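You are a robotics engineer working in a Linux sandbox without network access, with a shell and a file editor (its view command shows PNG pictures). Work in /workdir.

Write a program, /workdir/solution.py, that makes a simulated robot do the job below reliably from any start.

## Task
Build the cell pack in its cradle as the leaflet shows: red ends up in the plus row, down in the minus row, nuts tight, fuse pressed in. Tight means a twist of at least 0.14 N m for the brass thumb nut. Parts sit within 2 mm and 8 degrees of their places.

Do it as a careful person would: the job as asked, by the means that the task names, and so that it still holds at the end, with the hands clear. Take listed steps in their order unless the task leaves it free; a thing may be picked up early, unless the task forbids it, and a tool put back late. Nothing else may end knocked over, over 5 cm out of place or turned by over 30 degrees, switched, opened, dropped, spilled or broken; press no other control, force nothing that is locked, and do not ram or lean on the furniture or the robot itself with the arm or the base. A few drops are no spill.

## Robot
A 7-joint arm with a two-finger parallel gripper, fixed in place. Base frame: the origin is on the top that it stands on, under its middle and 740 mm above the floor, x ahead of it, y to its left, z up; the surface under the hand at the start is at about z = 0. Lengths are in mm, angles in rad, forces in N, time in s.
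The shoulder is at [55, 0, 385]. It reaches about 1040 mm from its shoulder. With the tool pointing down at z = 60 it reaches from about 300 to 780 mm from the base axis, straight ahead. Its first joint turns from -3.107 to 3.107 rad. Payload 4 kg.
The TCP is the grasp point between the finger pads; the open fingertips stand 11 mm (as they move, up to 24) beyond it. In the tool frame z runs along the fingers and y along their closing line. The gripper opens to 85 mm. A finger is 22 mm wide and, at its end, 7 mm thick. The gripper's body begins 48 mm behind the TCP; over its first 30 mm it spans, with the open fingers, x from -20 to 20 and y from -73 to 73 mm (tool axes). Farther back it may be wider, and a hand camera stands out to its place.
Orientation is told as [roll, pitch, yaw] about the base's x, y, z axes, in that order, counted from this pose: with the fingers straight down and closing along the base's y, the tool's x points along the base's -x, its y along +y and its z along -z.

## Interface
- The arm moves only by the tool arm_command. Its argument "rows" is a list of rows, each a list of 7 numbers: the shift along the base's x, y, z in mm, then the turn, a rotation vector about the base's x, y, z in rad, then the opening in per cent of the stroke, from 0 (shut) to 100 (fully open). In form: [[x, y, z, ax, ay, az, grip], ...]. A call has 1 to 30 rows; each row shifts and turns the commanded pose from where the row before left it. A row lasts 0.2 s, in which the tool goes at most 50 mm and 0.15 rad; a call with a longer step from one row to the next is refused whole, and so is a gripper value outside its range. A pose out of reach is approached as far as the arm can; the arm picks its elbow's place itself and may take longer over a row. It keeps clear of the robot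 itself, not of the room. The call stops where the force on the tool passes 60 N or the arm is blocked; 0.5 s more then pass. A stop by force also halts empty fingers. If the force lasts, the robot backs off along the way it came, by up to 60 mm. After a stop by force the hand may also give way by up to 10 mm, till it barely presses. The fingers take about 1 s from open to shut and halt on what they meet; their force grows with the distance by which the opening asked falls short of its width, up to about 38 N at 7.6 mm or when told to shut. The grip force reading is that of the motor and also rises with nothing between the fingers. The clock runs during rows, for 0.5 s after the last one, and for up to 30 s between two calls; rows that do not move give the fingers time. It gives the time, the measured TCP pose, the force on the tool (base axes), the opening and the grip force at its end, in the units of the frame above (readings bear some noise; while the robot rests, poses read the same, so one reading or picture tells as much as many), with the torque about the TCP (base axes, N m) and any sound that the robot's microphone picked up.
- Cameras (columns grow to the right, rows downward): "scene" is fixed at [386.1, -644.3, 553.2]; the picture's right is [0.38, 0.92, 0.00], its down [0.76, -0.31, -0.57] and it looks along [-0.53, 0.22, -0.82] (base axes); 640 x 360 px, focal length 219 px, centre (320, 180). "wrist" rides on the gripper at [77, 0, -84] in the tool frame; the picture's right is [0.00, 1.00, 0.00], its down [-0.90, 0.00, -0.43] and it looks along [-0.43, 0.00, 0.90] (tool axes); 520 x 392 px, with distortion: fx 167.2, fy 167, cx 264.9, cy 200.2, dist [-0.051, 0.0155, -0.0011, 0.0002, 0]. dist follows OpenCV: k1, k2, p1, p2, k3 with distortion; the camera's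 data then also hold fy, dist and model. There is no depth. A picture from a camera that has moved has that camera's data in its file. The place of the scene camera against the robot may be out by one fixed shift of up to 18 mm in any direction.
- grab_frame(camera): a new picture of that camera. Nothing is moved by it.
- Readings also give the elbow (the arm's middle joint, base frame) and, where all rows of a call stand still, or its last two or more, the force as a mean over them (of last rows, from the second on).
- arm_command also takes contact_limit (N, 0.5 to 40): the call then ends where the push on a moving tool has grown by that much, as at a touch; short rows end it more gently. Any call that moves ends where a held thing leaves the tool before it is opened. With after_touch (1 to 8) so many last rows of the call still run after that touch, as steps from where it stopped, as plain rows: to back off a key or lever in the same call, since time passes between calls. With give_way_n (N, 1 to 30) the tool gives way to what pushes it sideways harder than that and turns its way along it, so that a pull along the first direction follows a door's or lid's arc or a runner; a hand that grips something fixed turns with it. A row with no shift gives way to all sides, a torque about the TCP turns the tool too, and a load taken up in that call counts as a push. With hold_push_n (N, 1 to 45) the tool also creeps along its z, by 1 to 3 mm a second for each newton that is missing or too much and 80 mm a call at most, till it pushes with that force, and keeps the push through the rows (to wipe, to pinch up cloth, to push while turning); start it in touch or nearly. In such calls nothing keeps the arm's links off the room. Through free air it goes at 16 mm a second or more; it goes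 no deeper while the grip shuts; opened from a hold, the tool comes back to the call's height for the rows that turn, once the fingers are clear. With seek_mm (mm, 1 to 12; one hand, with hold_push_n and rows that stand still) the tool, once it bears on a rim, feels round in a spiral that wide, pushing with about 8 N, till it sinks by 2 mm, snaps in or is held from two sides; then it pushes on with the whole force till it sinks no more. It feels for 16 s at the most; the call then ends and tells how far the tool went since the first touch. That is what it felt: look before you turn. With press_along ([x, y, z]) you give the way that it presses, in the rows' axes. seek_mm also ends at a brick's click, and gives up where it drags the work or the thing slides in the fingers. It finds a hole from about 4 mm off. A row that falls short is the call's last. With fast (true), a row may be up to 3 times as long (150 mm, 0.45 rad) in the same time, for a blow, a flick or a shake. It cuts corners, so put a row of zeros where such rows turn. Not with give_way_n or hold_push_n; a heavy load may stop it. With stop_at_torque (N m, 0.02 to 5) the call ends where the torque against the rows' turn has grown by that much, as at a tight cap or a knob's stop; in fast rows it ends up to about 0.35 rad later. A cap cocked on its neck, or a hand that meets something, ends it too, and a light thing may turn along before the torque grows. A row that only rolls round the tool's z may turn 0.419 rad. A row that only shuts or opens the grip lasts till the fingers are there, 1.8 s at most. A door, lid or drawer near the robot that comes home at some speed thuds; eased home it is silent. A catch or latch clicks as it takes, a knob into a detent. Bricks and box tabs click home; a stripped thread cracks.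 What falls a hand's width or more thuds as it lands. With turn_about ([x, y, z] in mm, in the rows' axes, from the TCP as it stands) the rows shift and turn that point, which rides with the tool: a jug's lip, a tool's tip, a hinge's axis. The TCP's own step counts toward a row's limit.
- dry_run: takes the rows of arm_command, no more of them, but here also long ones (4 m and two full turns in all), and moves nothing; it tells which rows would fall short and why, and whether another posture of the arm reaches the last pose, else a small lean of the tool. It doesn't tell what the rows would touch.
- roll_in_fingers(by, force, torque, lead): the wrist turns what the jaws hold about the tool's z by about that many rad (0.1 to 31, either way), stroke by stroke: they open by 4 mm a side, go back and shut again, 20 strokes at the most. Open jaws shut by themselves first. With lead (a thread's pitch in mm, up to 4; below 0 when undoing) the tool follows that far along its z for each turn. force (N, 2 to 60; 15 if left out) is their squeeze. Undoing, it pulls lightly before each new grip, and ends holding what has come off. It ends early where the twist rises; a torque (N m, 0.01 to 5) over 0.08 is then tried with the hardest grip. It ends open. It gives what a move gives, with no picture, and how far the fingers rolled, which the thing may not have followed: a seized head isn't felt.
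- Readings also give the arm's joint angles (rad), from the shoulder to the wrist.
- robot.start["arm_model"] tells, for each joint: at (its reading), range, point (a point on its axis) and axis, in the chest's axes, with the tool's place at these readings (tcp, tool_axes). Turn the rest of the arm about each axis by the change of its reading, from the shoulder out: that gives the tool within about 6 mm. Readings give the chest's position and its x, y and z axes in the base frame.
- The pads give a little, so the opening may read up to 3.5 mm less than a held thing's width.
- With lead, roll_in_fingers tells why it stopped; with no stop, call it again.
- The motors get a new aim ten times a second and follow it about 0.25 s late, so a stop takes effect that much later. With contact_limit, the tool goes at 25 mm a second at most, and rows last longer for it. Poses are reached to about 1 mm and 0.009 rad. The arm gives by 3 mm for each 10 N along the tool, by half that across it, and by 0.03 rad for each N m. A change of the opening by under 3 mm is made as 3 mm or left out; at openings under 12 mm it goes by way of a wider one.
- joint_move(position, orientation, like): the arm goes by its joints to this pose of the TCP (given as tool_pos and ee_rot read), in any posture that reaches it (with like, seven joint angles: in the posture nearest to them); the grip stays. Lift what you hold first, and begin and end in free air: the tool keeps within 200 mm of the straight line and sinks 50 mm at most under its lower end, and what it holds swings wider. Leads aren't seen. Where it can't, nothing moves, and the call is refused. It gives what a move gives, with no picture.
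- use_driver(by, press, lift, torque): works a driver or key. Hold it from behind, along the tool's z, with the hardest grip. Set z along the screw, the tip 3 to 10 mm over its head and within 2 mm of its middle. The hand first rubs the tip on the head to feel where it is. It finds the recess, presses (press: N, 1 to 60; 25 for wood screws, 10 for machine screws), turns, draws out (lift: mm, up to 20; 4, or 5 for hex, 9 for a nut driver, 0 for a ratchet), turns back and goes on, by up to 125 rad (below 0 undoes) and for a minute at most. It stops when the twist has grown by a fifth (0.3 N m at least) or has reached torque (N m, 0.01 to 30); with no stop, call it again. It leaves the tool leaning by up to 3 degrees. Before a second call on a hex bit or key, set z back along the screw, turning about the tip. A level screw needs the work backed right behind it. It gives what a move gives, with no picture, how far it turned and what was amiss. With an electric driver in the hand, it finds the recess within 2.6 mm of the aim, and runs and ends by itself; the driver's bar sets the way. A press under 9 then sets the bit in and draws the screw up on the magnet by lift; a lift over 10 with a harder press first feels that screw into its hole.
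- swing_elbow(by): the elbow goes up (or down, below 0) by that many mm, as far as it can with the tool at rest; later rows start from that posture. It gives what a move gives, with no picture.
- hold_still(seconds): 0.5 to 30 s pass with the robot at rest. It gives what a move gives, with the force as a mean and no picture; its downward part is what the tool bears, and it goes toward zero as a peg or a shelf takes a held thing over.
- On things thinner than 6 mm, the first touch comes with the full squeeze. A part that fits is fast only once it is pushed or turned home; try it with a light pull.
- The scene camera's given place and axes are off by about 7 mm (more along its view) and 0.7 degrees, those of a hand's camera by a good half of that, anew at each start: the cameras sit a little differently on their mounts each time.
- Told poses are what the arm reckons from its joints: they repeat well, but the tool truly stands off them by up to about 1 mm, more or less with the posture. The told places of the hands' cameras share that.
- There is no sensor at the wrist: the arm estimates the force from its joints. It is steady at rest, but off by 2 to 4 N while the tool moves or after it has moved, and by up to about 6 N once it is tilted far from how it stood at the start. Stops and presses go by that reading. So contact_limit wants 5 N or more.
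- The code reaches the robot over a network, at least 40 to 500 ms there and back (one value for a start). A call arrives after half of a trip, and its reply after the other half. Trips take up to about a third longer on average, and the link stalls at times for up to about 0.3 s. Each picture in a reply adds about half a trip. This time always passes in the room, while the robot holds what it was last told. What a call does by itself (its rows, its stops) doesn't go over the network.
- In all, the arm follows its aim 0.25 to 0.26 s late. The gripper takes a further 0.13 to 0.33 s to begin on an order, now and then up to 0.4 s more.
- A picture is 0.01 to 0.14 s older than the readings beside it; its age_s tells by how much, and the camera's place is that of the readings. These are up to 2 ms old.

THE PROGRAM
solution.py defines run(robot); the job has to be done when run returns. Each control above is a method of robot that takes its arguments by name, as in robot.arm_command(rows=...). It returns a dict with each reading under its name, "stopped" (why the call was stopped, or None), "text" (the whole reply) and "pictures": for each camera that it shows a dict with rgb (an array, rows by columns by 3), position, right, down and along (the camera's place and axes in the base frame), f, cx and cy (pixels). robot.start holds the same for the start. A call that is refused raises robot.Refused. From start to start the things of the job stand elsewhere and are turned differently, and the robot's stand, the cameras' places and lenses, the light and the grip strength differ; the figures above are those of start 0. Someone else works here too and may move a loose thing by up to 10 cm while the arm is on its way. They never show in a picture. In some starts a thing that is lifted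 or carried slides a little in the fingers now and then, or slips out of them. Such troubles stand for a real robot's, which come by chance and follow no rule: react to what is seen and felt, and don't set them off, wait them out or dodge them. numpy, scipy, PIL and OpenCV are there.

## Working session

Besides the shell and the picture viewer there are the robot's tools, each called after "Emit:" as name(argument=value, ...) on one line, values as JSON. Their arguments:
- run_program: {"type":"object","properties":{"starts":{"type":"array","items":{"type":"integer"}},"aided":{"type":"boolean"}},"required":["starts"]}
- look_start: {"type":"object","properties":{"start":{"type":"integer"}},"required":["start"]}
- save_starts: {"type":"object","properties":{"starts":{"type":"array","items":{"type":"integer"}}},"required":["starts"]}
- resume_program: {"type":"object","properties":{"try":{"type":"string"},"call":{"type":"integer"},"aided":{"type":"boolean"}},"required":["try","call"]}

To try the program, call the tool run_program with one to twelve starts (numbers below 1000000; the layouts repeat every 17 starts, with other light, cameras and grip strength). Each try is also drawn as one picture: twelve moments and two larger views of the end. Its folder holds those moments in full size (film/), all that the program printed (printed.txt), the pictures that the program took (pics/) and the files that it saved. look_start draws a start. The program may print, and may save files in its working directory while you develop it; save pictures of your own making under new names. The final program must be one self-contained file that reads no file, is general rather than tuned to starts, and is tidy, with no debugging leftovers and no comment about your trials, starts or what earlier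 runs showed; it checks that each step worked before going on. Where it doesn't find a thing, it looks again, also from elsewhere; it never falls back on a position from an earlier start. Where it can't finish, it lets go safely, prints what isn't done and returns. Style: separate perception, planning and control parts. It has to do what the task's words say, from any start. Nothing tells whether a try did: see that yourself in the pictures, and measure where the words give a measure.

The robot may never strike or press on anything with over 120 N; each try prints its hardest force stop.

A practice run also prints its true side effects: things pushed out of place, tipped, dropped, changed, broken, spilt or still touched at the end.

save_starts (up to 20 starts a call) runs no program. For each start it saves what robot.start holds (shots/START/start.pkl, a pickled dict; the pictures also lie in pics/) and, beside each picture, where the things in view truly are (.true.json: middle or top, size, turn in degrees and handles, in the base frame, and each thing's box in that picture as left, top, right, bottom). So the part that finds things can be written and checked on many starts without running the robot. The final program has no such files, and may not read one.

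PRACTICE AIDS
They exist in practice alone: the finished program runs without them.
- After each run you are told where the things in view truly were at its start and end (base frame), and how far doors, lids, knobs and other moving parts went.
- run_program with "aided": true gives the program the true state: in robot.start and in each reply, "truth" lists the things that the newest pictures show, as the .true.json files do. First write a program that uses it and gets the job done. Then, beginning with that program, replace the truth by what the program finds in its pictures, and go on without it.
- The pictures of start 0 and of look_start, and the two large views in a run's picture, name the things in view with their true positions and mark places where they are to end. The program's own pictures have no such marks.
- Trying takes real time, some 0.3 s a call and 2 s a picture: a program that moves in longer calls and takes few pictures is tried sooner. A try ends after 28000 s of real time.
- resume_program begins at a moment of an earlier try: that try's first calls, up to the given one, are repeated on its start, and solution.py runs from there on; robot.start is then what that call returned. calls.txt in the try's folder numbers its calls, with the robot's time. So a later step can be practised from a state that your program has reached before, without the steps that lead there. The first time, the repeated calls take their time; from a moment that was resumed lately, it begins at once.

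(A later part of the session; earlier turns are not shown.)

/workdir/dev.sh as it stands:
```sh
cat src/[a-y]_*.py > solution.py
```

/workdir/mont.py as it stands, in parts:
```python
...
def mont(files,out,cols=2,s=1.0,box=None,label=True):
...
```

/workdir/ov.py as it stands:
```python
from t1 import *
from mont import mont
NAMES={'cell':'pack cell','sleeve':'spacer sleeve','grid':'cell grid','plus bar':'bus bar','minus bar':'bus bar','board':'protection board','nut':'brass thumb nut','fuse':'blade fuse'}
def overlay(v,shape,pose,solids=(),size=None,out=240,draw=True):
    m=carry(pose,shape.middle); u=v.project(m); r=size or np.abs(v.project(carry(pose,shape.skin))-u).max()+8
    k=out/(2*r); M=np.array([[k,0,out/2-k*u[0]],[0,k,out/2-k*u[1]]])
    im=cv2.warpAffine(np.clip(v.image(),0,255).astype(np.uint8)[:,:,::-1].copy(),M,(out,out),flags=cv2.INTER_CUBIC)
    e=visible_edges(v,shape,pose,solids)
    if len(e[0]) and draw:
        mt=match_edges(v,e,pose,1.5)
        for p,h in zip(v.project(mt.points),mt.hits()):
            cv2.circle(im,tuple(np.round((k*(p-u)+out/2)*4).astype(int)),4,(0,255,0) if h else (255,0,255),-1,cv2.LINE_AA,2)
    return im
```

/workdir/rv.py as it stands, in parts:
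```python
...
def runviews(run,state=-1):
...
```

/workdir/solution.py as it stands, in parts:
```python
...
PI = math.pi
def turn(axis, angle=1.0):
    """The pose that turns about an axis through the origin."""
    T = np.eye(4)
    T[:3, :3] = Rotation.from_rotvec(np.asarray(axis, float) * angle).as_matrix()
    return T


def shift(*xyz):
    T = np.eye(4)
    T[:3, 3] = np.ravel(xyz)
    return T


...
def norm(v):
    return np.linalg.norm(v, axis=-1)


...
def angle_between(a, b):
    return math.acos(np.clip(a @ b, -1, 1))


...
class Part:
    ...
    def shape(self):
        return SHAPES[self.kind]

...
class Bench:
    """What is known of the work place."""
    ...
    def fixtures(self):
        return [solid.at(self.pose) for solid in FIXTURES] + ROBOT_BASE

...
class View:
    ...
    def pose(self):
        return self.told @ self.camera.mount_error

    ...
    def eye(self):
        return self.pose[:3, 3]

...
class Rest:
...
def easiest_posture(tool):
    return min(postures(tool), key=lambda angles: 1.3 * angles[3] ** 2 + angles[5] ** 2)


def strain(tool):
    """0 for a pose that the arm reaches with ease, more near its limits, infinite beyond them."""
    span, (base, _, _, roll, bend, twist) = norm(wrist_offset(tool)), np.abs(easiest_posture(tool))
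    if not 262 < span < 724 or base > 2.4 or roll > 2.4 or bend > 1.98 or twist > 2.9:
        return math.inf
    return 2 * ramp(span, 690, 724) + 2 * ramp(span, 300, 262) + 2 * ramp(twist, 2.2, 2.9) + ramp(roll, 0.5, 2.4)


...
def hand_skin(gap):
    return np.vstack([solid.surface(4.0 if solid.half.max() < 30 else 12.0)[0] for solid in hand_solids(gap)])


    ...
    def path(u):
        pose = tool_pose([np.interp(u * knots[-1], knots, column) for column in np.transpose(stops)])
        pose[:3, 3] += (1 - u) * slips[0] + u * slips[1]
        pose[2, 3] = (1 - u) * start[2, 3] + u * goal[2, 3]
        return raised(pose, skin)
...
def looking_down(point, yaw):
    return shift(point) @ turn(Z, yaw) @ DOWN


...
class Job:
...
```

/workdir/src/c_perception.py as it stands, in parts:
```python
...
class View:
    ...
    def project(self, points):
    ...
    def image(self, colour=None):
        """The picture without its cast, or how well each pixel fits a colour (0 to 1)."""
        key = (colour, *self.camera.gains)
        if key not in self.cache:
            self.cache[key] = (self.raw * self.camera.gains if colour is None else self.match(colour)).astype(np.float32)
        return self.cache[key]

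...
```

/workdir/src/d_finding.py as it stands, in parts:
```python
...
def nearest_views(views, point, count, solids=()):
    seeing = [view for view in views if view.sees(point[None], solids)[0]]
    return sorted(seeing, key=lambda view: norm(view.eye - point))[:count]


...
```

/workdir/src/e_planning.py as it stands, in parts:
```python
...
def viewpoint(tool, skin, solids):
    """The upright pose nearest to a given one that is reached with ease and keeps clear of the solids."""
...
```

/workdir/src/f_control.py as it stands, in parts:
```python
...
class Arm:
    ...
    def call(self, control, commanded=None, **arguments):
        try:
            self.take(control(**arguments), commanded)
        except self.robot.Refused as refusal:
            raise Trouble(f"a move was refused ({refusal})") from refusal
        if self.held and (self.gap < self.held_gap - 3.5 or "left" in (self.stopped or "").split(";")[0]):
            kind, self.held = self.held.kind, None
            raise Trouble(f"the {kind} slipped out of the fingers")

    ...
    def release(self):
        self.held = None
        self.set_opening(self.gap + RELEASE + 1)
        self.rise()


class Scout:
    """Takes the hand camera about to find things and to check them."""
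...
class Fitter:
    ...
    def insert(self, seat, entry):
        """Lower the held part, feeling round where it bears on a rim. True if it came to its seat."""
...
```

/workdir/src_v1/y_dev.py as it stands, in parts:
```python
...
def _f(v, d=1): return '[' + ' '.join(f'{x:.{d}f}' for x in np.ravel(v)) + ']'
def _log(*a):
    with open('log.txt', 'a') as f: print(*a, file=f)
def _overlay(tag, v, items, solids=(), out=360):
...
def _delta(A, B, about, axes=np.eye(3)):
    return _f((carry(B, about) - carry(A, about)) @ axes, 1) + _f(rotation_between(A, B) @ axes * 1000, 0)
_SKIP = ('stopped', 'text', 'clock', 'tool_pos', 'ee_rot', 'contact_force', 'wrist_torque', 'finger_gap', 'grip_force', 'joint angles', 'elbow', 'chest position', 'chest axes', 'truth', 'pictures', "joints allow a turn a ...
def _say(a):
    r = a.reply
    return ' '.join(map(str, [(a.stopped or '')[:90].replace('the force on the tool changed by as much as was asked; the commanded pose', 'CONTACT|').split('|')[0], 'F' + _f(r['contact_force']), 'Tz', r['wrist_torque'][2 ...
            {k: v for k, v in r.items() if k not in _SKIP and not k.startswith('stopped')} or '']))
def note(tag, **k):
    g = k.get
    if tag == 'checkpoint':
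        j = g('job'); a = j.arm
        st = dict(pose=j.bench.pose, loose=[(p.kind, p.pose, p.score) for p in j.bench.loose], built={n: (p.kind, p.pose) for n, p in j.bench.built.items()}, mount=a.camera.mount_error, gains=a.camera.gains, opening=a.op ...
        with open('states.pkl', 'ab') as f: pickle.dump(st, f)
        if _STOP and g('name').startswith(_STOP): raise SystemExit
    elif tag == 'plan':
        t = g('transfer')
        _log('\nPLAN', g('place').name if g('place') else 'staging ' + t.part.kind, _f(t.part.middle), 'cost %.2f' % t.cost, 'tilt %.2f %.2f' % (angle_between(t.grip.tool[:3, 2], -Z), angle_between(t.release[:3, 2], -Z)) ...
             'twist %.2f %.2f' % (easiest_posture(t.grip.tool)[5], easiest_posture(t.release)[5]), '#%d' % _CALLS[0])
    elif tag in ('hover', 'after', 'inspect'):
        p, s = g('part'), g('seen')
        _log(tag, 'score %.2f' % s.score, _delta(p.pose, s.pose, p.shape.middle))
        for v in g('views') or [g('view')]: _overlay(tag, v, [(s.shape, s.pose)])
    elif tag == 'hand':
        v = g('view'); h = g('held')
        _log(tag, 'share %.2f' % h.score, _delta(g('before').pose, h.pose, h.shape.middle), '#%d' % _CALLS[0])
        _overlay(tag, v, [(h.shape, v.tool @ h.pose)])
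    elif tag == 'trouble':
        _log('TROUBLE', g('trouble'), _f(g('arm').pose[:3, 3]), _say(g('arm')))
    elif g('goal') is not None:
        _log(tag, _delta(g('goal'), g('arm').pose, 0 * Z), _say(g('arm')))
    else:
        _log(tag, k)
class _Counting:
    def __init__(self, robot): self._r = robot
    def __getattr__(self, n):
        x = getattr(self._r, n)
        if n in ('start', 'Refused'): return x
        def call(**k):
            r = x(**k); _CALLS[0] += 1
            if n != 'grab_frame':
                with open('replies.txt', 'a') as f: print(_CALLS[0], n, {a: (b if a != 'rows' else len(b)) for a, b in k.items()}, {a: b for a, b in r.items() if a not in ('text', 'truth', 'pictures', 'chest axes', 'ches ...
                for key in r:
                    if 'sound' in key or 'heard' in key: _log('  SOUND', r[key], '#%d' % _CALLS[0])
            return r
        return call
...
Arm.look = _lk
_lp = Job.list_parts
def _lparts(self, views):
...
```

```bash
cd /workdir && python - <<'EOF'
def sub(f,a,b):
    s=open(f).read(); assert s.count(a)==1,(f,a,s.count(a)); open(f,'w').write(s.replace(a,b))
sub('src/f_control.py','''(self.gap < self.held_gap - 3.5 or "left" in (self.stopped or "").split(";")[0])''','self.gap < self.held_gap - 3.5')
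s=open('src/y_dev.py').read()
a=s.index("def note(tag"); b=s.index("class _Counting")
s=s[:a]+'''_GOAL = [np.eye(4)]
def note(tag, **k):
    g = k.get
    if tag == 'checkpoint':
        j = g('job'); a = j.scout.arm
        st = dict(pose=j.bench.pose, loose=[(p.kind, p.pose, p.score) for p in j.bench.loose], built={n: (p.kind, p.pose) for n, p in j.bench.built.items()}, mount=a.camera.mount_error, gains=a.camera.gains, opening=a.opening, call=_CALLS[0], name=g('name'), failed=j.planner.failed)
        with open('states.pkl', 'ab') as f: pickle.dump(st, f)
        if _STOP and g('name').startswith(_STOP): raise SystemExit
    elif tag == 'plan':
        t = g('transfer')
        _log('\\nPLAN', t.place.name or 'STAGE ' + t.part.kind, _f(t.part.middle), 'cost %.2f' % t.cost, 'tilt %.2f %.2f' % (angle_between(t.grip.tool[:3, 2], -Z), angle_between(t.release[:3, 2], -Z)),
             'twist %.2f %.2f' % (easiest_posture(t.grip.tool)[5], easiest_posture(t.release)[5]), '#%d' % _CALLS[0])
    elif tag in ('hover', 'after', 'inspect'):
        p, s = g('part'), g('seen')
        _log(tag + ('3' if tag == 'after' and len(g('views')) > 1 else ''), 'score %.2f' % s.score, _delta(p.pose, s.pose, p.shape.middle))
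        for v in g('views'): _overlay(tag, v, [(s.shape, s.pose)])
    elif tag == 'hand':
        v = g('view'); h = g('held'); _GOAL[0] = g('tool')
        _log(tag, 'share %.2f' % h.score, _delta(g('before').pose, h.pose, h.shape.middle), 'seat', _f(g('offset')[:2]), '#%d' % _CALLS[0])
        _overlay(tag, v, [(h.shape, v.tool @ h.pose)])
    elif tag == 'trouble':
        _log('TROUBLE', g('trouble'), _f(g('arm').pose[:3, 3]), _say(g('arm')))
    elif tag == 'candidates':
        with open('cands.pkl', 'ab') as f: pickle.dump((_CALLS[0], [(p.kind, p.pose, p.score) for p in g('parts')]), f)
    elif g('arm') is not None:
        _log(tag, _delta(g('goal') if g('goal') is not None else _GOAL[0], g('arm').pose, 0 * Z), _say(g('arm')))
    else:
        _log(tag, k)
'''+s[b:]
a=s.index("_lp = Job.list_parts")
s=s[:a]+'''_lp = Scout.list_parts
def _lparts(self, *a):
    _lp(self, *a)
    _log('LIST #%d t' % _CALLS[0], self.arm.reply['clock'], ' '.join('%s%s%d' % (p.kind[:2], _f(p.middle, 0), p.score * 100) for p in self.bench.loose))
Scout.list_parts = _lparts
_run = run
def run(robot):
    robot = _Counting(robot)
    if _STATE:
        st = pickle.loads(base64.b64decode(_STATE)); _CALLS[0] = st['call']
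        def restore(self):
            self.bench = Bench(st['pose'], [Part(*p) for p in st['loose']], {n: Part(*p) for n, p in st['built'].items()})
            self.arm.camera.mount_error, self.arm.camera.gains, self.arm.opening = st['mount'], st['gains'], st['opening']
            self.arm.obstacles = self.bench.fixtures()
            return self.bench
        Scout.find_bench = restore
        if 'tool_pos' not in robot.start:
            robot._r.start.update(robot._r.hold_still(seconds=0.5)); _CALLS[0] += 1
    try: _run(robot)
    except SystemExit: pass
'''
s=s.replace('''(a.stopped or '')[:90].replace('the force on the tool changed by as much as was asked; the commanded pose', 'CONTACT|').split('|')[0]''','''(a.stopped or '').replace('the force on the tool changed by as much as was asked', 'CONTACT|').split('|')[0][:200].replace('stopped in ', '')''')
s=s.replace('''_SKIP = ('stopped', ''','''_SKIP = ('mean force', 'stopped', ''')
open('src/y_dev.py','w').write(s)
EOF
sh dev.sh && python -c "
import solution" && python - <<'EOF'
import sys; sys.path.insert(0,'/workdir')
from solution import *
# viewpoints reachable for the layouts
for c,yaw in (((330,255),0),((380,255),0),((430,255),0),((255,-430),-PI/2),((255,-380),-PI/2),((378,-17),-PI/4)):
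    b=Bench(shift(*c,0)@turn(Z,yaw)); out=[]
    for p in Scout.FIRST_ROUND+Scout.SECOND_ROUND:
        t=b.pose@looking_down(p[:3],p[3]); v=viewpoint(t,hand_skin(85),b.fixtures())
        out.append('%d/%d/%.1f%s'%(norm((v-t)[:2,3]),(v-t)[2,3],easiest_posture(v)[5],'!' if strain(v)==math.inf else ''))
    print(c,' '.join(out))
EOF
```

```text
(330, 255) 0/0/0.1 0/0/0.6 0/0/0.9 0/0/1.1 0/0/-2.1 0/0/-2.2 0/0/-2.5 0/0/-2.8 0/0/1.5 0/0/2.0 0/0/2.3 0/0/2.5 0/0/-0.2 0/0/-0.3 0/0/-0.4 136/0/-1.1
(380, 255) 0/0/0.3 0/0/0.7 0/0/1.0 0/0/1.1 0/0/-2.0 0/0/-2.2 0/0/-2.4 0/0/-2.8 0/0/1.6 0/0/2.1 0/0/2.4 13/0/2.6 9/0/-0.2 0/0/-0.2 0/0/-0.4 107/0/-0.8
(430, 255) 0/0/0.5 0/0/0.8 0/0/1.0 1/0/1.1 0/0/-2.0 0/0/-2.1 0/0/-2.3 0/0/-2.7 0/0/1.8 0/0/2.2 0/0/2.5 56/0/2.6 58/0/-0.2 0/0/-0.2 0/0/-0.3 69/0/-0.6
(255, -430) 0/0/0.7 0/0/1.0 0/0/1.2 35/0/1.3 32/0/-1.9 0/0/-2.0 0/0/-2.1 0/0/-2.4 0/0/2.0 0/0/2.4 0/0/2.6 83/0/2.7 111/0/-0.1 0/0/-0.1 0/0/-0.1 39/0/-0.2
(255, -380) 0/0/0.6 0/0/0.9 0/0/1.1 0/0/1.2 0/0/-1.9 0/0/-2.0 0/0/-2.2 4/0/-2.5 0/0/1.8 0/0/2.3 0/0/2.6 37/0/2.7 61/0/-0.1 0/0/-0.1 0/0/-0.2 87/0/-0.3
(378, -17) 23/0/0.0 0/0/0.6 0/0/0.9 0/0/1.1 0/0/-2.0 0/0/-2.2 0/0/-2.5 33/0/-2.8 0/0/1.4 0/0/1.9 0/0/2.3 0/0/2.6 0/0/-0.1 0/0/-0.2 37/0/-0.3 188/0/-1.2
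```

Emit:
run_program(starts=[5,0,3])

```text
start 5: the program ran to its end; ended at 1049 s after 309 calls; force stops 0; side effects: none; picture: runs/017_start5/film.png
truly, at the start (base frame, mm): pack cell middle [269.0, 121.0, 33.0], turned -16.0 degrees; pack cell middle [194.0, 251.0, 43.0], turned 0.0 degrees; pack cell middle [236.0, 209.0, 43.0], turned 0.0 degrees; pack cell middle [82.0, 313.0, 43.0], turned 99.0 degrees; pack cell middle [524.0, 209.0, 43.0], turned 0.0 degrees; pack cell middle [664.0, 286.0, 43.0], turned -68.0 degrees; pack cell middle [499.0, 122.0, 33.0], turned 96.0 degrees; pack cell middle [566.0, 251.0, 43.0], turned 0.0 degrees; spacer sleeve middle [347.0, 137.0, 22.0], turned 99.0 degrees; bus bar middle [160.0, 450.0, 18.0], turned -175.0 degrees; spacer sleeve middle [489.0, 278.0, 32.0], turned -84.0 degrees; bus bar middle [166.0, 339.0, 25.0], turned 67.0 degrees; cell grid middle [400.0, 391.0, 21.0], turned -54.0 degrees; protection board middle [555.0, 385.0, 23.0], turned -5.0 degrees; brass thumb nut middle [401.0, 316.0, 15.0], turned 117.0 degrees; brass thumb nut middle [521.0, 327.0, 15.0], turned 174.0 degrees
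truly, at the end (base frame, mm): pack cell middle [368.0, 240.0, 49.0], turned -46.0 degrees; pack cell middle [369.0, 270.0, 49.0], turned -58.0 degrees; pack cell middle [415.0, 270.0, 49.0], turned -58.0 degrees; pack cell middle [346.0, 240.0, 49.0], turned 11.0 degrees; pack cell middle [391.0, 270.0, 49.0], turned -27.0 degrees; pack cell middle [415.0, 240.0, 49.0], turned -89.0 degrees; pack cell middle [391.0, 240.0, 49.0], turned 80.0 degrees; pack cell middle [346.0, 270.0, 49.0], turned -29.0 degrees; spacer sleeve middle [438.0, 255.0, 50.0], turned 81.0 degrees; bus bar middle [380.0, 240.0, 89.0], turned 180.0 degrees; spacer sleeve middle [322.0, 255.0, 50.0], turned -114.0 degrees; bus bar middle [380.0, 270.0, 89.0], turned 0.0 degrees; cell grid middle [380.0, 255.0, 78.0], turned 180.0 degrees; protection board middle [380.0, 255.0, 90.0], turned 0.0 degrees; brass thumb nut middle [322.0, 255.0, 92.0], turned -23.0 degrees; brass thumb nut middle [438.0, 254.0, 92.0], turned 101.0 degrees
The cell pack is built.

start 0: the program ran to its end; ended at 1017 s after 550 calls; force stops 0; side effects: none; picture: runs/017_start0/film.png
truly, at the start (base frame, mm): pack cell middle [121.0, -239.0, 33.0], turned -112.0 degrees; pack cell middle [251.0, -244.0, 43.0], turned -90.0 degrees; pack cell middle [209.0, -286.0, 43.0], turned -90.0 degrees; pack cell middle [337.0, -148.0, 43.0], turned 77.0 degrees; pack cell middle [209.0, -574.0, 43.0], turned -90.0 degrees; pack cell middle [232.0, -707.0, 43.0], turned -151.0 degrees; pack cell middle [193.0, -328.0, 43.0], turned -166.0 degrees; pack cell middle [251.0, -616.0, 43.0], turned -90.0 degrees; spacer sleeve middle [185.0, -437.0, 32.0], turned -105.0 degrees; bus bar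 middle [330.0, -240.0, 25.0], turned -85.0 degrees; spacer sleeve middle [228.0, -764.0, 32.0], turned 96.0 degrees; bus bar middle [408.0, -256.0, 23.0], turned 149.0 degrees; cell grid middle [338.0, -381.0, 21.0], turned -76.0 degrees; protection board middle [385.0, -605.0, 23.0], turned -95.0 degrees; brass thumb nut middle [340.0, -489.0, 15.0], turned 63.0 degrees; brass thumb nut middle [451.0, -458.0, 15.0], turned 97.0 degrees
truly, at the end (base frame, mm): pack cell middle [241.0, -419.0, 49.0], turned -123.0 degrees; pack cell middle [271.0, -442.0, 49.0], turned -133.0 degrees; pack cell middle [271.0, -396.0, 49.0], turned -118.0 degrees; pack cell middle [241.0, -442.0, 49.0], turned 11.0 degrees; pack cell middle [271.0, -465.0, 49.0], turned -102.0 degrees; pack cell middle [241.0, -465.0, 49.0], turned -167.0 degrees; pack cell middle [241.0, -396.0, 49.0], turned 145.0 degrees; pack cell middle [271.0, -419.0, 49.0], turned -115.0 degrees; bus bar middle [340.0, -239.0, 19.0], turned -85.0 degrees; bus bar middle [408.0, -256.0, 23.0], turned 149.0 degrees; cell grid middle [256.0, -430.0, 78.0], turned -90.0 degrees; protection board middle [385.0, -605.0, 23.0], turned -95.0 degrees; brass thumb nut middle [340.0, -489.0, 15.0], turned 63.0 degrees; brass thumb nut middle [451.0, -458.0, 15.0], turned 97.0 degrees; blade fuse middle [177.0, -738.0, 13.0], turned -84.0 degrees; cell holder middle [256.0, -430.0, 53.0], turned -90.0 degrees
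Looking again: the cell slipped out of the fingers.
Looking again: the cell slipped out of the fingers.
Looking again: a move was refused (row 28 steps farther than a row can; nothing moved).
Looking again: the plus bar slipped out of the fingers.
Looking again: no plus bar is seen where the fingers can get at it.
Looking again: no plus bar is seen where the fingers can get at it.
Looking again: no plus bar is seen where the fingers can get at it.
Looking again: no plus bar is seen where the fingers can get at it.
Looking again: no plus bar is seen where the fingers can get at it.
Looking again: no plus bar is seen where the fingers can get at it.
Looking again: no plus bar is seen where the fingers can get at it.
Stopped: no plus bar is seen where the fingers can get at it. Not done: plus bar, minus bar, board, nut 1, nut 2, fuse.

start 3: the program ran to its end; ended at 762 s after 392 calls; force stops 0; side effects: none; picture: runs/017_start3/film.png
truly, at the start (base frame, mm): pack cell middle [235.0, 161.0, 43.0], turned -120.0 degrees; pack cell middle [144.0, 251.0, 43.0], turned 0.0 degrees; pack cell middle [186.0, 209.0, 43.0], turned 0.0 degrees; pack cell middle [60.0, 286.0, 43.0], turned 69.0 degrees; pack cell middle [474.0, 209.0, 43.0], turned 0.0 degrees; pack cell middle [750.0, 209.0, 9.0], turned 94.0 degrees; pack cell middle [304.0, 197.0, 43.0], turned 74.0 degrees; pack cell middle [516.0, 251.0, 43.0], turned 0.0 degrees; spacer sleeve middle [85.0, 220.0, 32.0], turned 0.0 degrees; bus bar middle [155.0, 300.0, 18.0], turned 25.0 degrees; spacer sleeve middle [618.0, 187.0, 32.0], turned -67.0 degrees; bus bar middle [170.0, 444.0, 18.0], turned -167.0 degrees; cell grid middle [324.0, 388.0, 23.0], turned -20.0 degrees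; protection board middle [505.0, 385.0, 23.0], turned -5.0 degrees; brass thumb nut middle [354.0, 440.0, 15.0], turned 118.0 degrees; brass thumb nut middle [483.0, 309.0, 15.0], turned -131.0 degrees
truly, at the end (base frame, mm): pack cell middle [365.0, 241.0, 49.0], turned 15.0 degrees; pack cell middle [319.0, 271.0, 49.0], turned -76.0 degrees; pack cell middle [365.0, 271.0, 49.0], turned 125.0 degrees; pack cell middle [318.0, 241.0, 49.0], turned -24.0 degrees; pack cell middle [296.0, 271.0, 49.0], turned -27.0 degrees; pack cell middle [296.0, 241.0, 49.0], turned -33.0 degrees; pack cell middle [341.0, 241.0, 49.0], turned 33.0 degrees; pack cell middle [342.0, 271.0, 49.0], turned -30.0 degrees; spacer sleeve middle [85.0, 220.0, 32.0], turned 0.0 degrees; bus bar middle [155.0, 300.0, 18.0], turned 24.0 degrees; spacer sleeve middle [272.0, 256.0, 50.0], turned -87.0 degrees; bus bar middle [170.0, 444.0, 18.0], turned -167.0 degrees; cell grid middle [324.0, 388.0, 23.0], turned -20.0 degrees; protection board middle [505.0, 385.0, 23.0], turned -5.0 degrees; brass thumb nut middle [354.0, 440.0, 15.0], turned 118.0 degrees; brass thumb nut middle [483.0, 309.0, 15.0], turned -131.0 degrees
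Looking again: the fingers didn't get down to the sleeve.
Looking again: the fingers didn't get down to the sleeve.
Looking again: the fingers didn't get down to the sleeve.
Looking again: the fingers didn't get down to the sleeve.
Looking again: the fingers didn't get down to the sleeve.
Looking again: the fingers didn't get down to the sleeve.
Looking again: the fingers didn't get down to the sleeve.
Looking again: the fingers didn't get down to the sleeve.
Stopped: the fingers didn't get down to the sleeve. Not done: sleeve 2, grid, plus bar, minus bar, board, nut 1, nut 2, fuse.
```

```bash
cd /workdir
grep -v "^hover\|^shut\|^after \|^$" runs/017_start0/log.txt | cut -c1-210 | head -90
```

```text
LIST #28 t 34.9 nu[339 -490 15]92 bo[384 -606 22]90 ce[209 -574 43]90 gr[338 -382 21]89 ce[251 -616 43]89 fu[171 -739 13]86 ce[232 -707 43]86 ce[250 -244 43]85 ce[120 -239 33]82 ce[209 -286 43]81 ce[193 -329 43
PLAN plus cell 3 [336.6 -147.0 42.5] cost 0.06 tilt 0.00 0.00 twist 0.12 -0.39 #28
hand share 0.66 [-0.3 0.2 3.0][1 -15 0] seat [0.3 0.2] #34
touch [-0.2 0.1 -0.4][-1 -0 -3]  F[0.0 0.2 1.1] Tz 0.05 gap 17.8 t 68.2 #37 
PLAN plus cell 1 [192.8 -328.6 42.5] cost 0.14 tilt 0.00 0.00 twist -0.12 -0.43 #40
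  SOUND thud #45
TROUBLE the cell slipped out of the fingers [222.0 -371.4 184.6] row 9: the held thing left the tool; the commanded pose is now the measured one F[-1.2 1.4 0.7] Tz 0.03 gap 0.0 t 81.5 #45 {'heard': 'thud'}
LIST #62 t 103.7 bo[384 -606 23]89 ce[209 -574 43]88 ce[251 -616 43]87 gr[338 -382 21]86 ce[232 -707 43]86 fu[171 -739 13]84 ce[209 -286 43]81 ce[250 -244 43]80 ce[121 -239 33]79 nu[450 -459 15]77 sl[185 -438 3
PLAN plus cell 1 [192.9 -328.3 42.5] cost 0.16 tilt 0.00 0.00 twist 0.29 -0.43 #62
hand share 0.63 [0.3 0.1 -0.0][1 0 0] seat [0.1 -0.3] #68
touch [-0.4 -0.2 -0.1][-0 1 3]  F[-0.9 -0.5 1.4] Tz 0.0 gap 17.8 t 131.6 #71 
PLAN plus cell 4 [231.8 -707.3 42.5] cost 0.82 tilt 0.14 0.14 twist 0.04 -0.54 #74
hand share 0.49 [0.4 0.2 0.0][2 1 0] seat [0.2 -0.3] #80
touch [-0.4 -0.3 0.1][-1 -2 1]  F[-0.7 0.6 0.4] Tz 0.0 gap 17.8 t 153.0 #83 
PLAN plus cell 2 [120.7 -239.5 32.5] cost 1.40 tilt 0.14 0.14 twist -0.00 -0.31 #86
hand share 0.69 [-0.3 0.5 -0.0][1 1 0] seat [0.1 -0.4] #92
touch [-0.1 0.3 -0.1][1 -0 2]  F[0.1 -0.7 0.6] Tz 0.14 gap 17.8 t 174.6 #95 
after3 score 0.81 [-0.1 -0.7 -0.4][-1 0 -0]
PLAN minus cell 1 [208.6 -286.4 42.5] cost 0.94 tilt 0.00 0.00 twist -0.04 -0.49 #104
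hand share 0.46 [-0.2 0.1 2.6][0 -9 0] seat [0.2 -0.4] #110
touch [0.1 0.2 0.2][-2 -0 -0]  F[-1.3 0.4 -0.6] Tz 0.12 gap 18.5 t 217.1 #113 
PLAN minus cell 3 [250.5 -244.3 42.5] cost 0.95 tilt 0.00 0.00 twist 0.11 -0.44 #116
hand share 0.53 [-0.1 0.8 2.6][0 -6 0] seat [-0.1 -0.4] #122
touch [0.1 0.0 7.3][2 2 -1] row 12: CONTACT F[-0.6 0.1 1.1] Tz -0.21 gap 18.5 t 242.8 #125 
press {'give_way_n': 3} [-0.2 0.3 1.1][2 -0 -1]  F[-0.4 -0.2 0.4] Tz -0.13 gap 18.5 t 244.4 #126 
PLAN minus cell 4 [250.8 -616.2 42.5] cost 1.03 tilt 0.00 0.00 twist 0.02 -0.42 #129
TROUBLE the cell slipped out of the fingers [250.2 -615.9 150.8] row 4: the held thing left the tool; the commanded pose is now the measured one F[-0.3 -0.6 -0.2] Tz -0.14 gap 0.0 t 259.2 #134 
LIST #151 t 281.3 ce[251 -616 43]88 bo[384 -606 23]88 ce[209 -574 43]88 gr[338 -382 21]87 fu[171 -738 13]83 nu[450 -459 15]80 sl[185 -438 32]78 sl[228 -764 32]73 nu[339 -490 15]71 mi[407 -257 22]66 pl[329 -241 
PLAN minus cell 4 [208.9 -573.9 42.5] cost 1.03 tilt 0.00 0.00 twist -0.04 -0.42 #151
hand share 0.45 [0.3 0.3 0.0][-1 -1 0] seat [0.3 -0.4] #157
touch [0.4 0.0 0.2][3 1 -4]  F[-0.4 -0.7 0.7] Tz -0.04 gap 17.8 t 309.4 #160 
PLAN minus cell 2 [251.4 -615.5 42.5] cost 1.10 tilt 0.00 0.00 twist 0.26 -0.46 #163
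hand share 0.48 [-0.1 0.5 2.6][1 -5 0] seat [0.4 -0.2] #169
touch [-0.2 0.2 6.7][3 2 0] row 11: CONTACT F[-0.1 -0.2 -0.9] Tz 0.01 gap 18.5 t 330.1 #172 
press {'give_way_n': 3} [-0.1 -0.4 -2.9][0 -2 -2]  F[-2.9 2.6 13.1] Tz -0.08 gap 18.5 t 331.7 #173 
PLAN sleeve 1 [184.8 -438.0 32.0] cost 1.08 tilt 0.00 0.00 twist 0.53 -0.49 #176
hand share 0.88 [0.8 0.9 0.1][-1 -1 1] seat [0.5 -0.5] #182
touch [0.1 0.3 -1.5][-1 3 -3]  F[-2.5 1.1 7.6] Tz -0.14 gap 11.9 t 361.1 #186 
after3 score 0.76 [0.6 -0.0 -0.6][-3 2 0]
PLAN sleeve 2 [227.9 -764.3 32.0] cost 3.67 tilt 0.44 0.44 twist 2.04 -0.26 #195
hand share 0.72 [1.7 0.7 1.8][-1 52 1] seat [0.2 -0.3] #201
touch [0.2 -0.4 64.1][2 1 2] row 12: CONTACT F[-1.2 -0.1 0.7] Tz -0.07 gap 12.9 t 400.2 #204 
press {'give_way_n': 3} [-0.1 1.1 42.6][4 2 2]  F[-0.5 1.0 1.1] Tz 0.01 gap 12.9 t 401.8 #205 
down [-0.1 2.1 -1.9][5 0 3]  F[-2.0 4.2 2.7] Tz -0.07 gap 12.2 t 405.8 #206 
inspect score 0.90 [0.1 0.3 0.2][-1 -3 0]
PLAN grid [337.7 -381.8 20.6] cost 6.30 tilt 0.47 0.44 twist -0.42 0.17 #215
TROUBLE a move was refused (row 28 steps farther than a row can; nothing moved) [325.3 -340.7 40.0]  F[-1.3 2.3 4.2] Tz -0.08 gap 56.0 t 434.7 #219 
hand share 0.61 [0.4 0.5 0.1][0 1 -1] seat [0.5 -0.4] #222
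set down [-0.1 -0.8 -0.0][-3 -2 2] row 9: CONTACT F[-0.1 0.8 1.1] Tz -0.05 gap 56.0 t 454.9 #225 
LIST #244 t 480.6 bo[384 -606 23]89 fu[171 -738 13]88 gr[338 -384 21]84 nu[450 -459 15]80 nu[340 -490 15]72 mi[407 -257 22]66 pl[329 -241 24]66
inspect score 0.93 [0.2 0.2 0.2][-2 -1 0]
PLAN grid [338.4 -383.3 20.7] cost 7.03 tilt 0.22 0.14 twist -1.62 -0.78 #250
hand share 0.75 [0.3 0.2 0.3][-0 -1 -8] seat [0.0 0.0] #256
touch [-0.0 -0.7 -0.2][3 2 -0]  F[-1.4 1.3 7.0] Tz -0.01 gap 56.0 t 517.7 #260 
inspect score 0.79 [0.3 0.2 0.2][-4 21 -2]
PLAN plus bar [329.7 -240.7 24.5] cost 2.00 tilt 0.00 0.00 twist -0.76 -0.40 #269
TROUBLE the plus bar slipped out of the fingers [329.0 -240.8 140.4] row 5: the held thing left the tool; the commanded pose is now the measured one F[-0.1 -0.6 -0.2] Tz -0.11 gap 0.0 t 547.3 #274 
LIST #309 t 603.6 bo[384 -606 23]89 fu[171 -739 13]85 nu[340 -490 15]83 nu[450 -459 15]83 mi[407 -257 23]70
TROUBLE no plus bar is seen where the fingers can get at it [124.4 -258.3 190.3]  F[0.4 -0.3 -0.3] Tz -0.08 gap 84.7 t 603.6 #309 
LIST #343 t 662.6 bo[384 -606 22]89 nu[450 -459 15]87 fu[170 -739 13]86 nu[339 -490 15]84 mi[407 -257 23]71
TROUBLE no plus bar is seen where the fingers can get at it [124.3 -258.3 190.0]  F[-0.4 -0.6 0.6] Tz -0.06 gap 84.7 t 662.6 #343 
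LIST #377 t 717.7 bo[384 -606 23]90 fu[170 -739 13]87 nu[450 -459 15]84 nu[339 -490 15]84 mi[407 -257 23]70
TROUBLE no plus bar is seen where the fingers can get at it [124.1 -258.4 190.5]  F[0.5 -0.3 -0.3] Tz -0.14 gap 84.7 t 717.7 #377 
LIST #411 t 776.9 bo[384 -606 22]90 fu[170 -739 13]88 nu[450 -459 15]85 nu[339 -490 15]83 mi[407 -257 23]70
TROUBLE no plus bar is seen where the fingers can get at it [124.6 -258.2 190.1]  F[0.1 -1.0 -0.8] Tz -0.03 gap 84.7 t 776.9 #411 
LIST #445 t 835.7 bo[384 -606 23]89 fu[171 -739 13]86 nu[450 -459 15]84 nu[339 -490 15]83 mi[407 -257 23]69
TROUBLE no plus bar is seen where the fingers can get at it [123.8 -258.1 189.8]  F[-0.1 0.0 -0.9] Tz -0.21 gap 84.7 t 835.7 #445 
LIST #479 t 890.2 fu[171 -739 13]89 bo[384 -606 23]89 nu[339 -490 15]83 nu[450 -459 15]83 mi[407 -257 23]70
TROUBLE no plus bar is seen where the fingers can get at it [124.5 -258.5 189.8]  F[-0.1 0.3 0.4] Tz -0.14 gap 84.7 t 890.2 #479 
LIST #513 t 949.4 bo[384 -606 23]90 nu[450 -459 15]88 fu[171 -739 13]87 nu[339 -490 15]83 mi[407 -257 22]70
TROUBLE no plus bar is seen where the fingers can get at it [124.4 -258.4 189.8]  F[-0.3 -0.6 0.0] Tz -0.13 gap 84.7 t 949.4 #513 
LIST #547 t 1008.8 bo[384 -606 22]89 nu[450 -459 15]89 fu[171 -739 13]87 nu[339 -490 15]83 mi[407 -257 23]71
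TROUBLE no plus bar is seen where the fingers can get at it [124.3 -258.4 189.6]  F[-0.8 -1.5 -0.5] Tz -0.12 gap 84.7 t 1008.8 #547 
```

```bash
cd /workdir && grep -A12 "PLAN sleeve 2" runs/017_start3/log.txt | cut -c1-230 | head -50; sed -n '/PLAN nut 1/,$p' runs/017_start5/log.txt | cut -c1-200
```

```text
PLAN sleeve 2 [84.7 219.9 32.0] cost 3.35 tilt 0.28 0.28 twist 0.01 -0.39 #185
hover score 0.83 [0.5 0.2 0.0][-0 -0 0]
TROUBLE the fingers didn't get down to the sleeve [84.6 229.1 124.1]  F[0.0 0.1 0.1] Tz 0.25 gap 27.7 t 420.5 #188 {'out of reach, approached as far as the arm can': "row 3 (row 3: the arm would meet the robot's body; short by 4.0
LIST #206 t 442.7 fu[565 286 13]91 gr[324 388 23]88 bo[505 385 22]87 nu[483 309 15]84 nu[354 440 15]79 mi[170 444 18]69 sl[85 220 32]67 pl[155 300 18]62

PLAN sleeve 2 [84.6 219.8 32.0] cost 6.73 tilt 0.44 0.44 twist 0.00 -0.34 #206
hover score 0.84 [0.6 0.1 0.0][0 0 0]
TROUBLE the fingers didn't get down to the sleeve [86.0 231.2 123.7]  F[0.1 -0.7 1.2] Tz 0.16 gap 19.9 t 455.4 #209 {'out of reach, approached as far as the arm can': "row 3 (row 3: the arm would meet the robot's body; short by 6.
LIST #227 t 477.8 fu[565 286 13]90 gr[324 388 23]89 bo[505 385 22]87 nu[483 309 15]86 nu[354 440 15]83 mi[170 444 18]70 sl[85 220 32]69 pl[155 300 18]61

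PLAN sleeve 2 [84.7 219.9 32.0] cost 6.81 tilt 0.44 0.44 twist 0.04 -0.34 #227
hover score 0.82 [0.8 0.1 0.0][0 0 0]
TROUBLE the fingers didn't get down to the sleeve [83.2 231.6 123.3]  F[0.3 -0.2 -0.4] Tz 0.21 gap 19.9 t 490.5 #230 {'out of reach, approached as far as the arm can': "row 3 (row 3: the arm would meet the robot's body; short by 6
LIST #265 t 541.0 gr[324 388 23]92 fu[566 286 13]91 bo[505 385 22]89 nu[483 309 15]87 nu[354 440 15]87 mi[170 444 18]72 sl[85 220 32]69 pl[155 300 18]69

PLAN sleeve 2 [85.1 219.8 32.0] cost 8.73 tilt 0.44 0.44 twist -0.00 -0.34 #265
hover score 0.81 [0.1 0.3 0.0][-0 -0 0]
TROUBLE the fingers didn't get down to the sleeve [86.9 231.0 124.4]  F[0.2 -1.2 0.7] Tz 0.09 gap 20.3 t 553.3 #268 {'out of reach, approached as far as the arm can': "row 3 (row 3: the arm would meet the robot's body; short by 6.
LIST #286 t 576.5 fu[565 286 13]90 gr[324 388 23]89 bo[505 385 22]88 nu[483 309 15]81 nu[354 440 15]80 mi[170 444 18]70 sl[85 220 32]67 pl[155 300 18]61

PLAN sleeve 2 [84.5 219.9 32.0] cost 5.76 tilt 0.28 0.28 twist 0.00 -0.39 #286
hover score 0.83 [0.7 0.1 0.0][-0 0 0]
TROUBLE the fingers didn't get down to the sleeve [84.8 229.8 125.6]  F[-0.1 -0.6 1.3] Tz 0.23 gap 27.3 t 589.6 #289 {'out of reach, approached as far as the arm can': "row 3 (row 3: the arm would meet the robot's body; short by 5
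LIST #307 t 612.9 fu[565 286 13]91 gr[324 388 23]90 bo[505 385 22]88 nu[483 309 15]84 nu[354 440 15]79 mi[170 444 18]69 sl[85 220 32]67 pl[155 300 18]60

PLAN sleeve 2 [84.5 219.8 32.0] cost 8.73 tilt 0.44 0.44 twist 0.04 -0.34 #307
hover score 0.84 [0.8 0.3 0.0][-0 0 0]
TROUBLE the fingers didn't get down to the sleeve [83.4 231.2 123.6]  F[-0.6 -1.9 -0.4] Tz 0.33 gap 19.9 t 625.8 #310 {'out of reach, approached as far as the arm can': "row 3 (row 3: the arm would meet the robot's body; short by 
LIST #345 t 676.5 gr[324 388 23]92 nu[483 309 15]89 fu[565 286 13]89 bo[505 385 22]88 nu[354 440 15]88 mi[170 444 18]72 pl[155 300 18]68 sl[85 220 32]68

PLAN sleeve 2 [85.1 219.8 32.0] cost 10.73 tilt 0.44 0.44 twist 0.00 -0.34 #345
hover score 0.79 [0.0 0.1 0.0][-0 0 -0]
TROUBLE the fingers didn't get down to the sleeve [86.4 230.8 124.5]  F[0.5 -0.7 1.3] Tz 0.2 gap 19.9 t 689.3 #348 {'out of reach, approached as far as the arm can': "row 3 (row 3: the arm would meet the robot's body; short by 6.0
LIST #366 t 711.7 fu[566 286 13]91 gr[324 388 23]90 bo[505 385 22]88 nu[483 309 15]83 nu[354 440 15]82 mi[170 444 18]70 sl[85 220 32]69 pl[155 300 18]61

PLAN sleeve 2 [84.7 219.9 32.0] cost 8.62 tilt 0.28 0.28 twist 0.00 -0.39 #366
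hover score 0.83 [0.5 0.1 0.0][0 0 -0]
TROUBLE the fingers didn't get down to the sleeve [85.8 229.2 124.6]  F[1.2 -0.9 1.2] Tz 0.1 gap 26.5 t 724.0 #369 {'out of reach, approached as far as the arm can': "row 3 (row 3: the arm would meet the robot's body; short by 5.0
LIST #387 t 746.2 fu[566 286 13]92 gr[324 388 23]88 bo[505 385 22]87 nu[483 309 15]83 nu[354 440 15]81 mi[170 444 18]70 sl[85 220 32]68 pl[155 300 18]62

PLAN sleeve 2 [84.7 219.8 32.0] cost 9.80 tilt 0.28 0.28 twist 0.00 -0.39 #387
hover score 0.84 [0.4 0.3 0.0][0 -0 0]
TROUBLE the fingers didn't get down to the sleeve [84.9 228.8 125.4]  F[0.2 -1.3 0.3] Tz 0.23 gap 26.9 t 758.9 #390 {'out of reach, approached as far as the arm can': "row 3 (row 3: the arm would meet the robot's body; short by 6.
PLAN nut 1 [401.0 315.8 15.0] cost 1.00 tilt 0.00 0.00 twist 0.80 -0.77 #258
hover score 0.91 [-0.0 0.2 -0.0][-0 -0 -0]
shut [-0.5 0.4 0.2][-4 -2 3]  F[1.5 1.5 0.4] Tz -0.01 gap 18.4 t 755.7 #262 
hand share 0.74 [-1.8 0.0 -0.1][-0 -0 -0] seat [0.8 0.1] #264
touch [0.1 -0.7 8.2][2 -2 1] row 8: CONTACT F[-0.8 0.4 -0.8] Tz -0.03 gap 18.4 t 765.6 #267 
seek [-2.8 -0.5 4.9][0 -9 11]  F[5.0 -3.0 7.8] Tz -0.06 gap 18.4 t 783.0 #268 {'the tool went since the first touch': [-2.8, -0.1, -3.0]}
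roll [-3.3 -0.4 4.0][4 -6 -1728]  F[0.3 2.3 -0.2] Tz -0.11 gap 28.4 t 817.0 #269 {'fingers rolled': 7.994, 'strokes': 4}
roll [-3.2 -0.5 3.2][-12 -16 -316]  F[1.9 -0.9 -0.8] Tz -0.1 gap 28.4 t 861.4 #271 {'fingers rolled': 7.994, 'strokes': 4}
roll [-3.7 -1.3 3.3][16 -9 -2037]  F[0.4 1.7 -0.9] Tz -0.02 gap 28.4 t 897.2 #273 {'fingers rolled': 7.994, 'strokes': 4}
roll [-3.3 -1.0 2.1][-5 8 -617]  F[-0.3 1.3 -1.8] Tz -0.09 gap 28.4 t 941.9 #275 {'fingers rolled': 7.994, 'strokes': 4}
roll [-3.1 -1.5 1.2][9 -4 -19] the twist at the wrist rose to the torque asked for F[1.2 0.6 -2.0] Tz -0.07 gap 28.4 t 984.5 #277 {'fingers rolled': 6.405, 'strokes': 5}
after score 0.34 [-1.2 -0.9 0.3][1 2 -0]
after3 score 0.71 [-0.2 -0.9 0.5][-7 7 -0]
inspect score 0.84 [0.5 0.3 -0.6][-23 3 92]

PLAN fuse [633.7 176.7 12.6] cost 7.75 tilt 0.87 0.70 twist -2.35 0.38 #292
hover score 0.94 [0.3 -0.5 -0.0][-0 -0 11]
shut [0.1 -0.3 -0.1][0 -1 -3]  F[1.9 2.8 -0.3] Tz -0.24 gap 19.2 t 1024.4 #296 
hand share 0.70 [-0.1 0.3 0.0][-1 -0 -1] seat [0.4 -1.7] #299
touch [0.5 0.2 6.1][-2 -4 1] row 11: CONTACT F[0.5 0.0 0.9] Tz -0.06 gap 18.8 t 1037.7 #302 
press6 [0.6 0.4 5.8][-5 -3 -0]  F[-0.8 0.0 6.5] Tz 0.0 gap 18.8 t 1039.6 #303 
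  SOUND snap #304
press15 [0.7 0.6 0.3][-11 -1 -1]  F[-1.9 1.7 14.0] Tz 0.0 gap 18.8 t 1041.9 #304 {'heard': 'snap'}
after score 0.87 [0.7 -1.1 -0.1][1 -0 -1]
```

View /workdir/runs/017_start0/film.png

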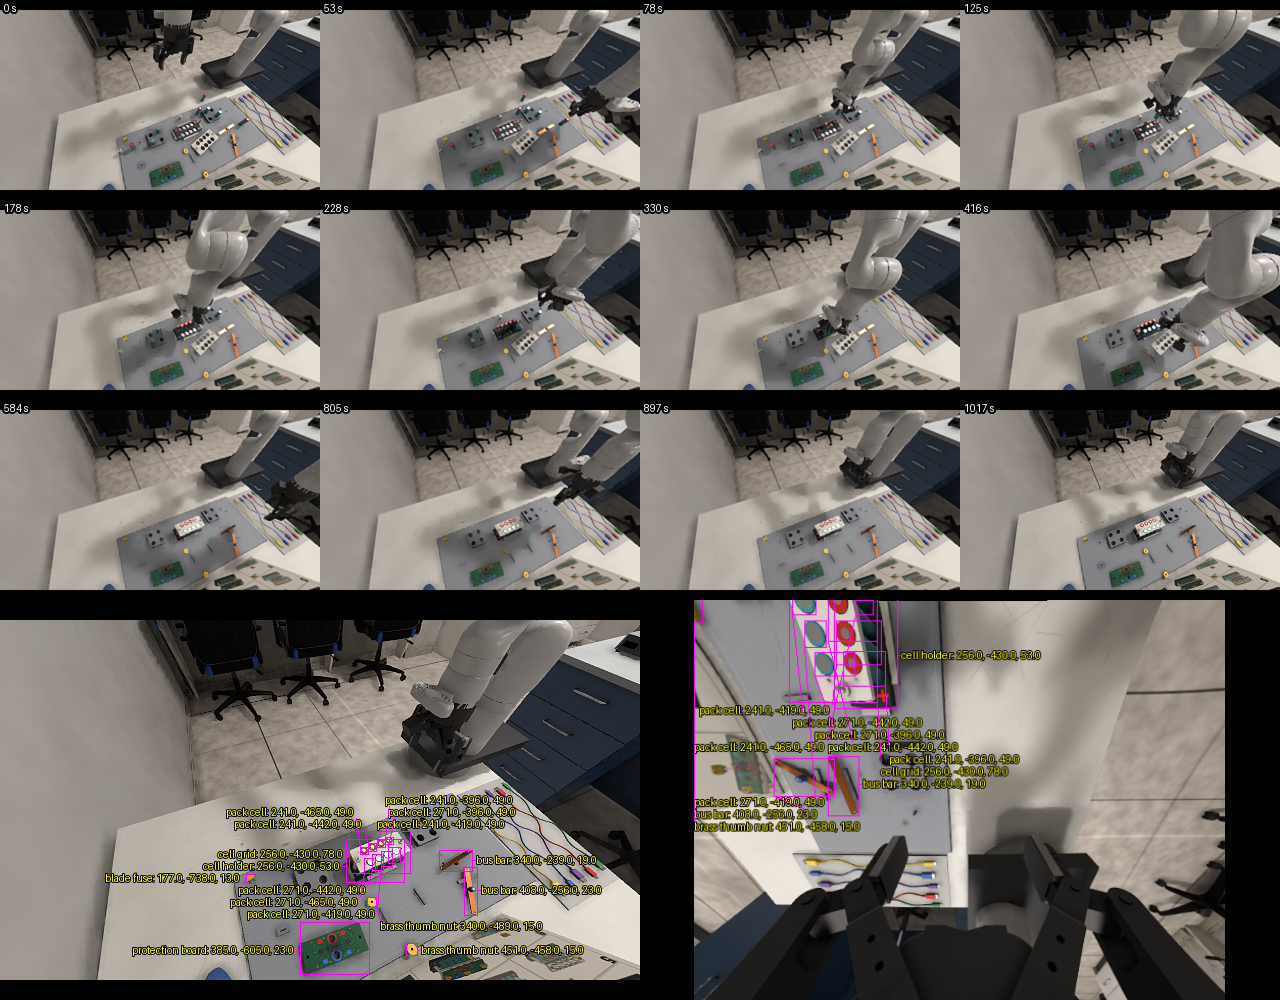

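```bash
cd /workdir && cat rv.py mont.py | head -60; grep -n "^188 " runs/017_start3/replies.txt | cut -c1-1200; grep -n "^18[5-9] " runs/017_start3/calls.txt | cut -c1-300; ls runs/017_start0/pics | sed -n 95,130p | tr '\n' ' '
```

```text
# helpers to rebuild Views from a dev run
from ov import *
import pickle
def loadall(f):
    f=open(f,'rb'); S=[]
    try:
        while 1: S.append(pickle.load(f))
    except EOFError: return S
def runviews(run,state=-1):
    d=glob.glob(f'runs/{run}*')[0]; S=loadall(d+'/states.pkl'); st=S[state]
    cam=Camera(); cam.mount_error,cam.gains=st['mount'],st['gains']
    b=Bench(st['pose'],[Part(*p) for p in st['loose']],{n:Part(*p) for n,p in st['built'].items()})
    fs=sorted(glob.glob(d+'/pics/*wrist*.png')); L=loadall(d+'/views.pkl'); V={}
    fs=fs[len(fs)-len(L):]
    for f,(n,told,tool,gap) in zip(fs,L):
        V[n]=View(load(f),cam,tool,gap); V[n].file=f
    return cam,V,b,S
def ortho(v,frame,xs,ys,z,k=12):
    P=plane_grid(frame,xs,ys,z,1/k); u=v.project(P).astype(np.float32)
    return np.clip(cv2.remap(v.image(),u,None,cv2.INTER_CUBIC),0,255).astype(np.uint8)[::-1,:,::-1].copy()
import sys,cv2,glob,numpy as np
def mont(files,out,cols=2,s=1.0,box=None,label=True):
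    ims=[]
    for f in files:
        im=cv2.imread(f) if isinstance(f,str) else f
        if box: im=im[box[1]:box[3],box[0]:box[2]]
        im=cv2.resize(im,None,fx=s,fy=s,interpolation=cv2.INTER_CUBIC if s>=1 else cv2.INTER_AREA)
        if label and isinstance(f,str): cv2.putText(im,f.split('/')[-1][:-4],(3,14),0,.45,(0,255,255),1)
        ims.append(im)
    h=max(i.shape[0] for i in ims); w=max(i.shape[1] for i in ims)
    ims=[cv2.copyMakeBorder(i,0,h-i.shape[0],0,w-i.shape[1],0) for i in ims]
    while len(ims)%cols: ims.append(ims[0]*0)
    cv2.imwrite(out,np.vstack([np.hstack(ims[i:i+cols]) for i in range(0,len(ims),cols)]))
if __name__=='__main__':
    import argparse
    p=argparse.ArgumentParser(); p.add_argument('f',nargs='+'); p.add_argument('-o',default='v/a.png'); p.add_argument('-c',type=int,default=2); p.add_argument('-s',type=float,default=1); p.add_argument('-b',type=int,nargs=4)
    a=p.parse_args(); mont(a.f,a.o,a.c,a.s,a.b)
126:188 arm_command {'rows': 15, 'contact_limit': 9} {'stopped': None, 'clock': 420.5, 'tool_pos': [84.6, 229.1, 124.1], 'ee_rot': [0.002, -0.283, -1.522], 'contact_force': [0.0, 0.1, 0.1], 'wrist_torque': [-0.12, -0.05, 0.25], 'finger_gap': 27.7, 'grip_force': 0.0, 'joint angles': [1.044, 0.738, -0.639, 2.276, 0.709, 0.672, -0.642], 'elbow': [206.8, 238.9, 699.2], 'out of reach, approached as far as the arm can': "row 3 (row 3: the arm would meet the robot's body; short by 4.0 mm and 0.0 rad)", "joints allow a turn about the tool's z of": [3.84, -4.363]}
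185:185 415.7 s grab_frame
186:186 419.0 s arm_command
187:187 419.1 s grab_frame
188:188 420.5 s arm_command
189:189 421.7 s arm_command
165_wrist.json 165_wrist.png 167_wrist.json 167_wrist.png 170_wrist.json 170_wrist.png 172_wrist.json 172_wrist.png 174_wrist.json 174_wrist.png 176_wrist.json 176_wrist.png 178_wrist.json 178_wrist.png 180_wrist.json 180_wrist.png 183_wrist.json 183_wrist.png 187_wrist.json 187_wrist.png 194_wrist.json 194_wrist.png 196_wrist.json 196_wrist.png 200_wrist.json 200_wrist.png 208_wrist.json 208_wrist.png 210_wrist.json 210_wrist.png 215_wrist.json 215_wrist.png 222_wrist.json 222_wrist.png 224_wrist.json 224_wrist.png 
```

```bash
cd /workdir && cat > t9.py <<'EOF'
# t9.py RUN x y z lo hi [size]: crops round a point from the nearest views between calls lo..hi
from rv import *
run=sys.argv[1]; p=np.array(list(map(float,sys.argv[2:5]))); lo,hi=map(int,sys.argv[5:7]); size=float(sys.argv[7]) if len(sys.argv)>7 else 70
cam,V,b,S=runviews(run)
vs=nearest_views([v for n,v in V.items() if lo<=n<=hi],p,6); ims=[]
for v in vs:
    u=v.project(p); r=size*167/norm(v.eye-p); k=330/(2*r); M=np.array([[k,0,165-k*u[0]],[0,k,165-k*u[1]]])
    ims.append(cv2.warpAffine(np.clip(v.image(),0,255).astype(np.uint8)[:,:,::-1].copy(),M,(330,330),flags=cv2.INTER_CUBIC))
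mont(ims,'v/a.png',3)
EOF
python t9.py 017_start0 340 -239 19 275 310
```

```text
(no output)
```

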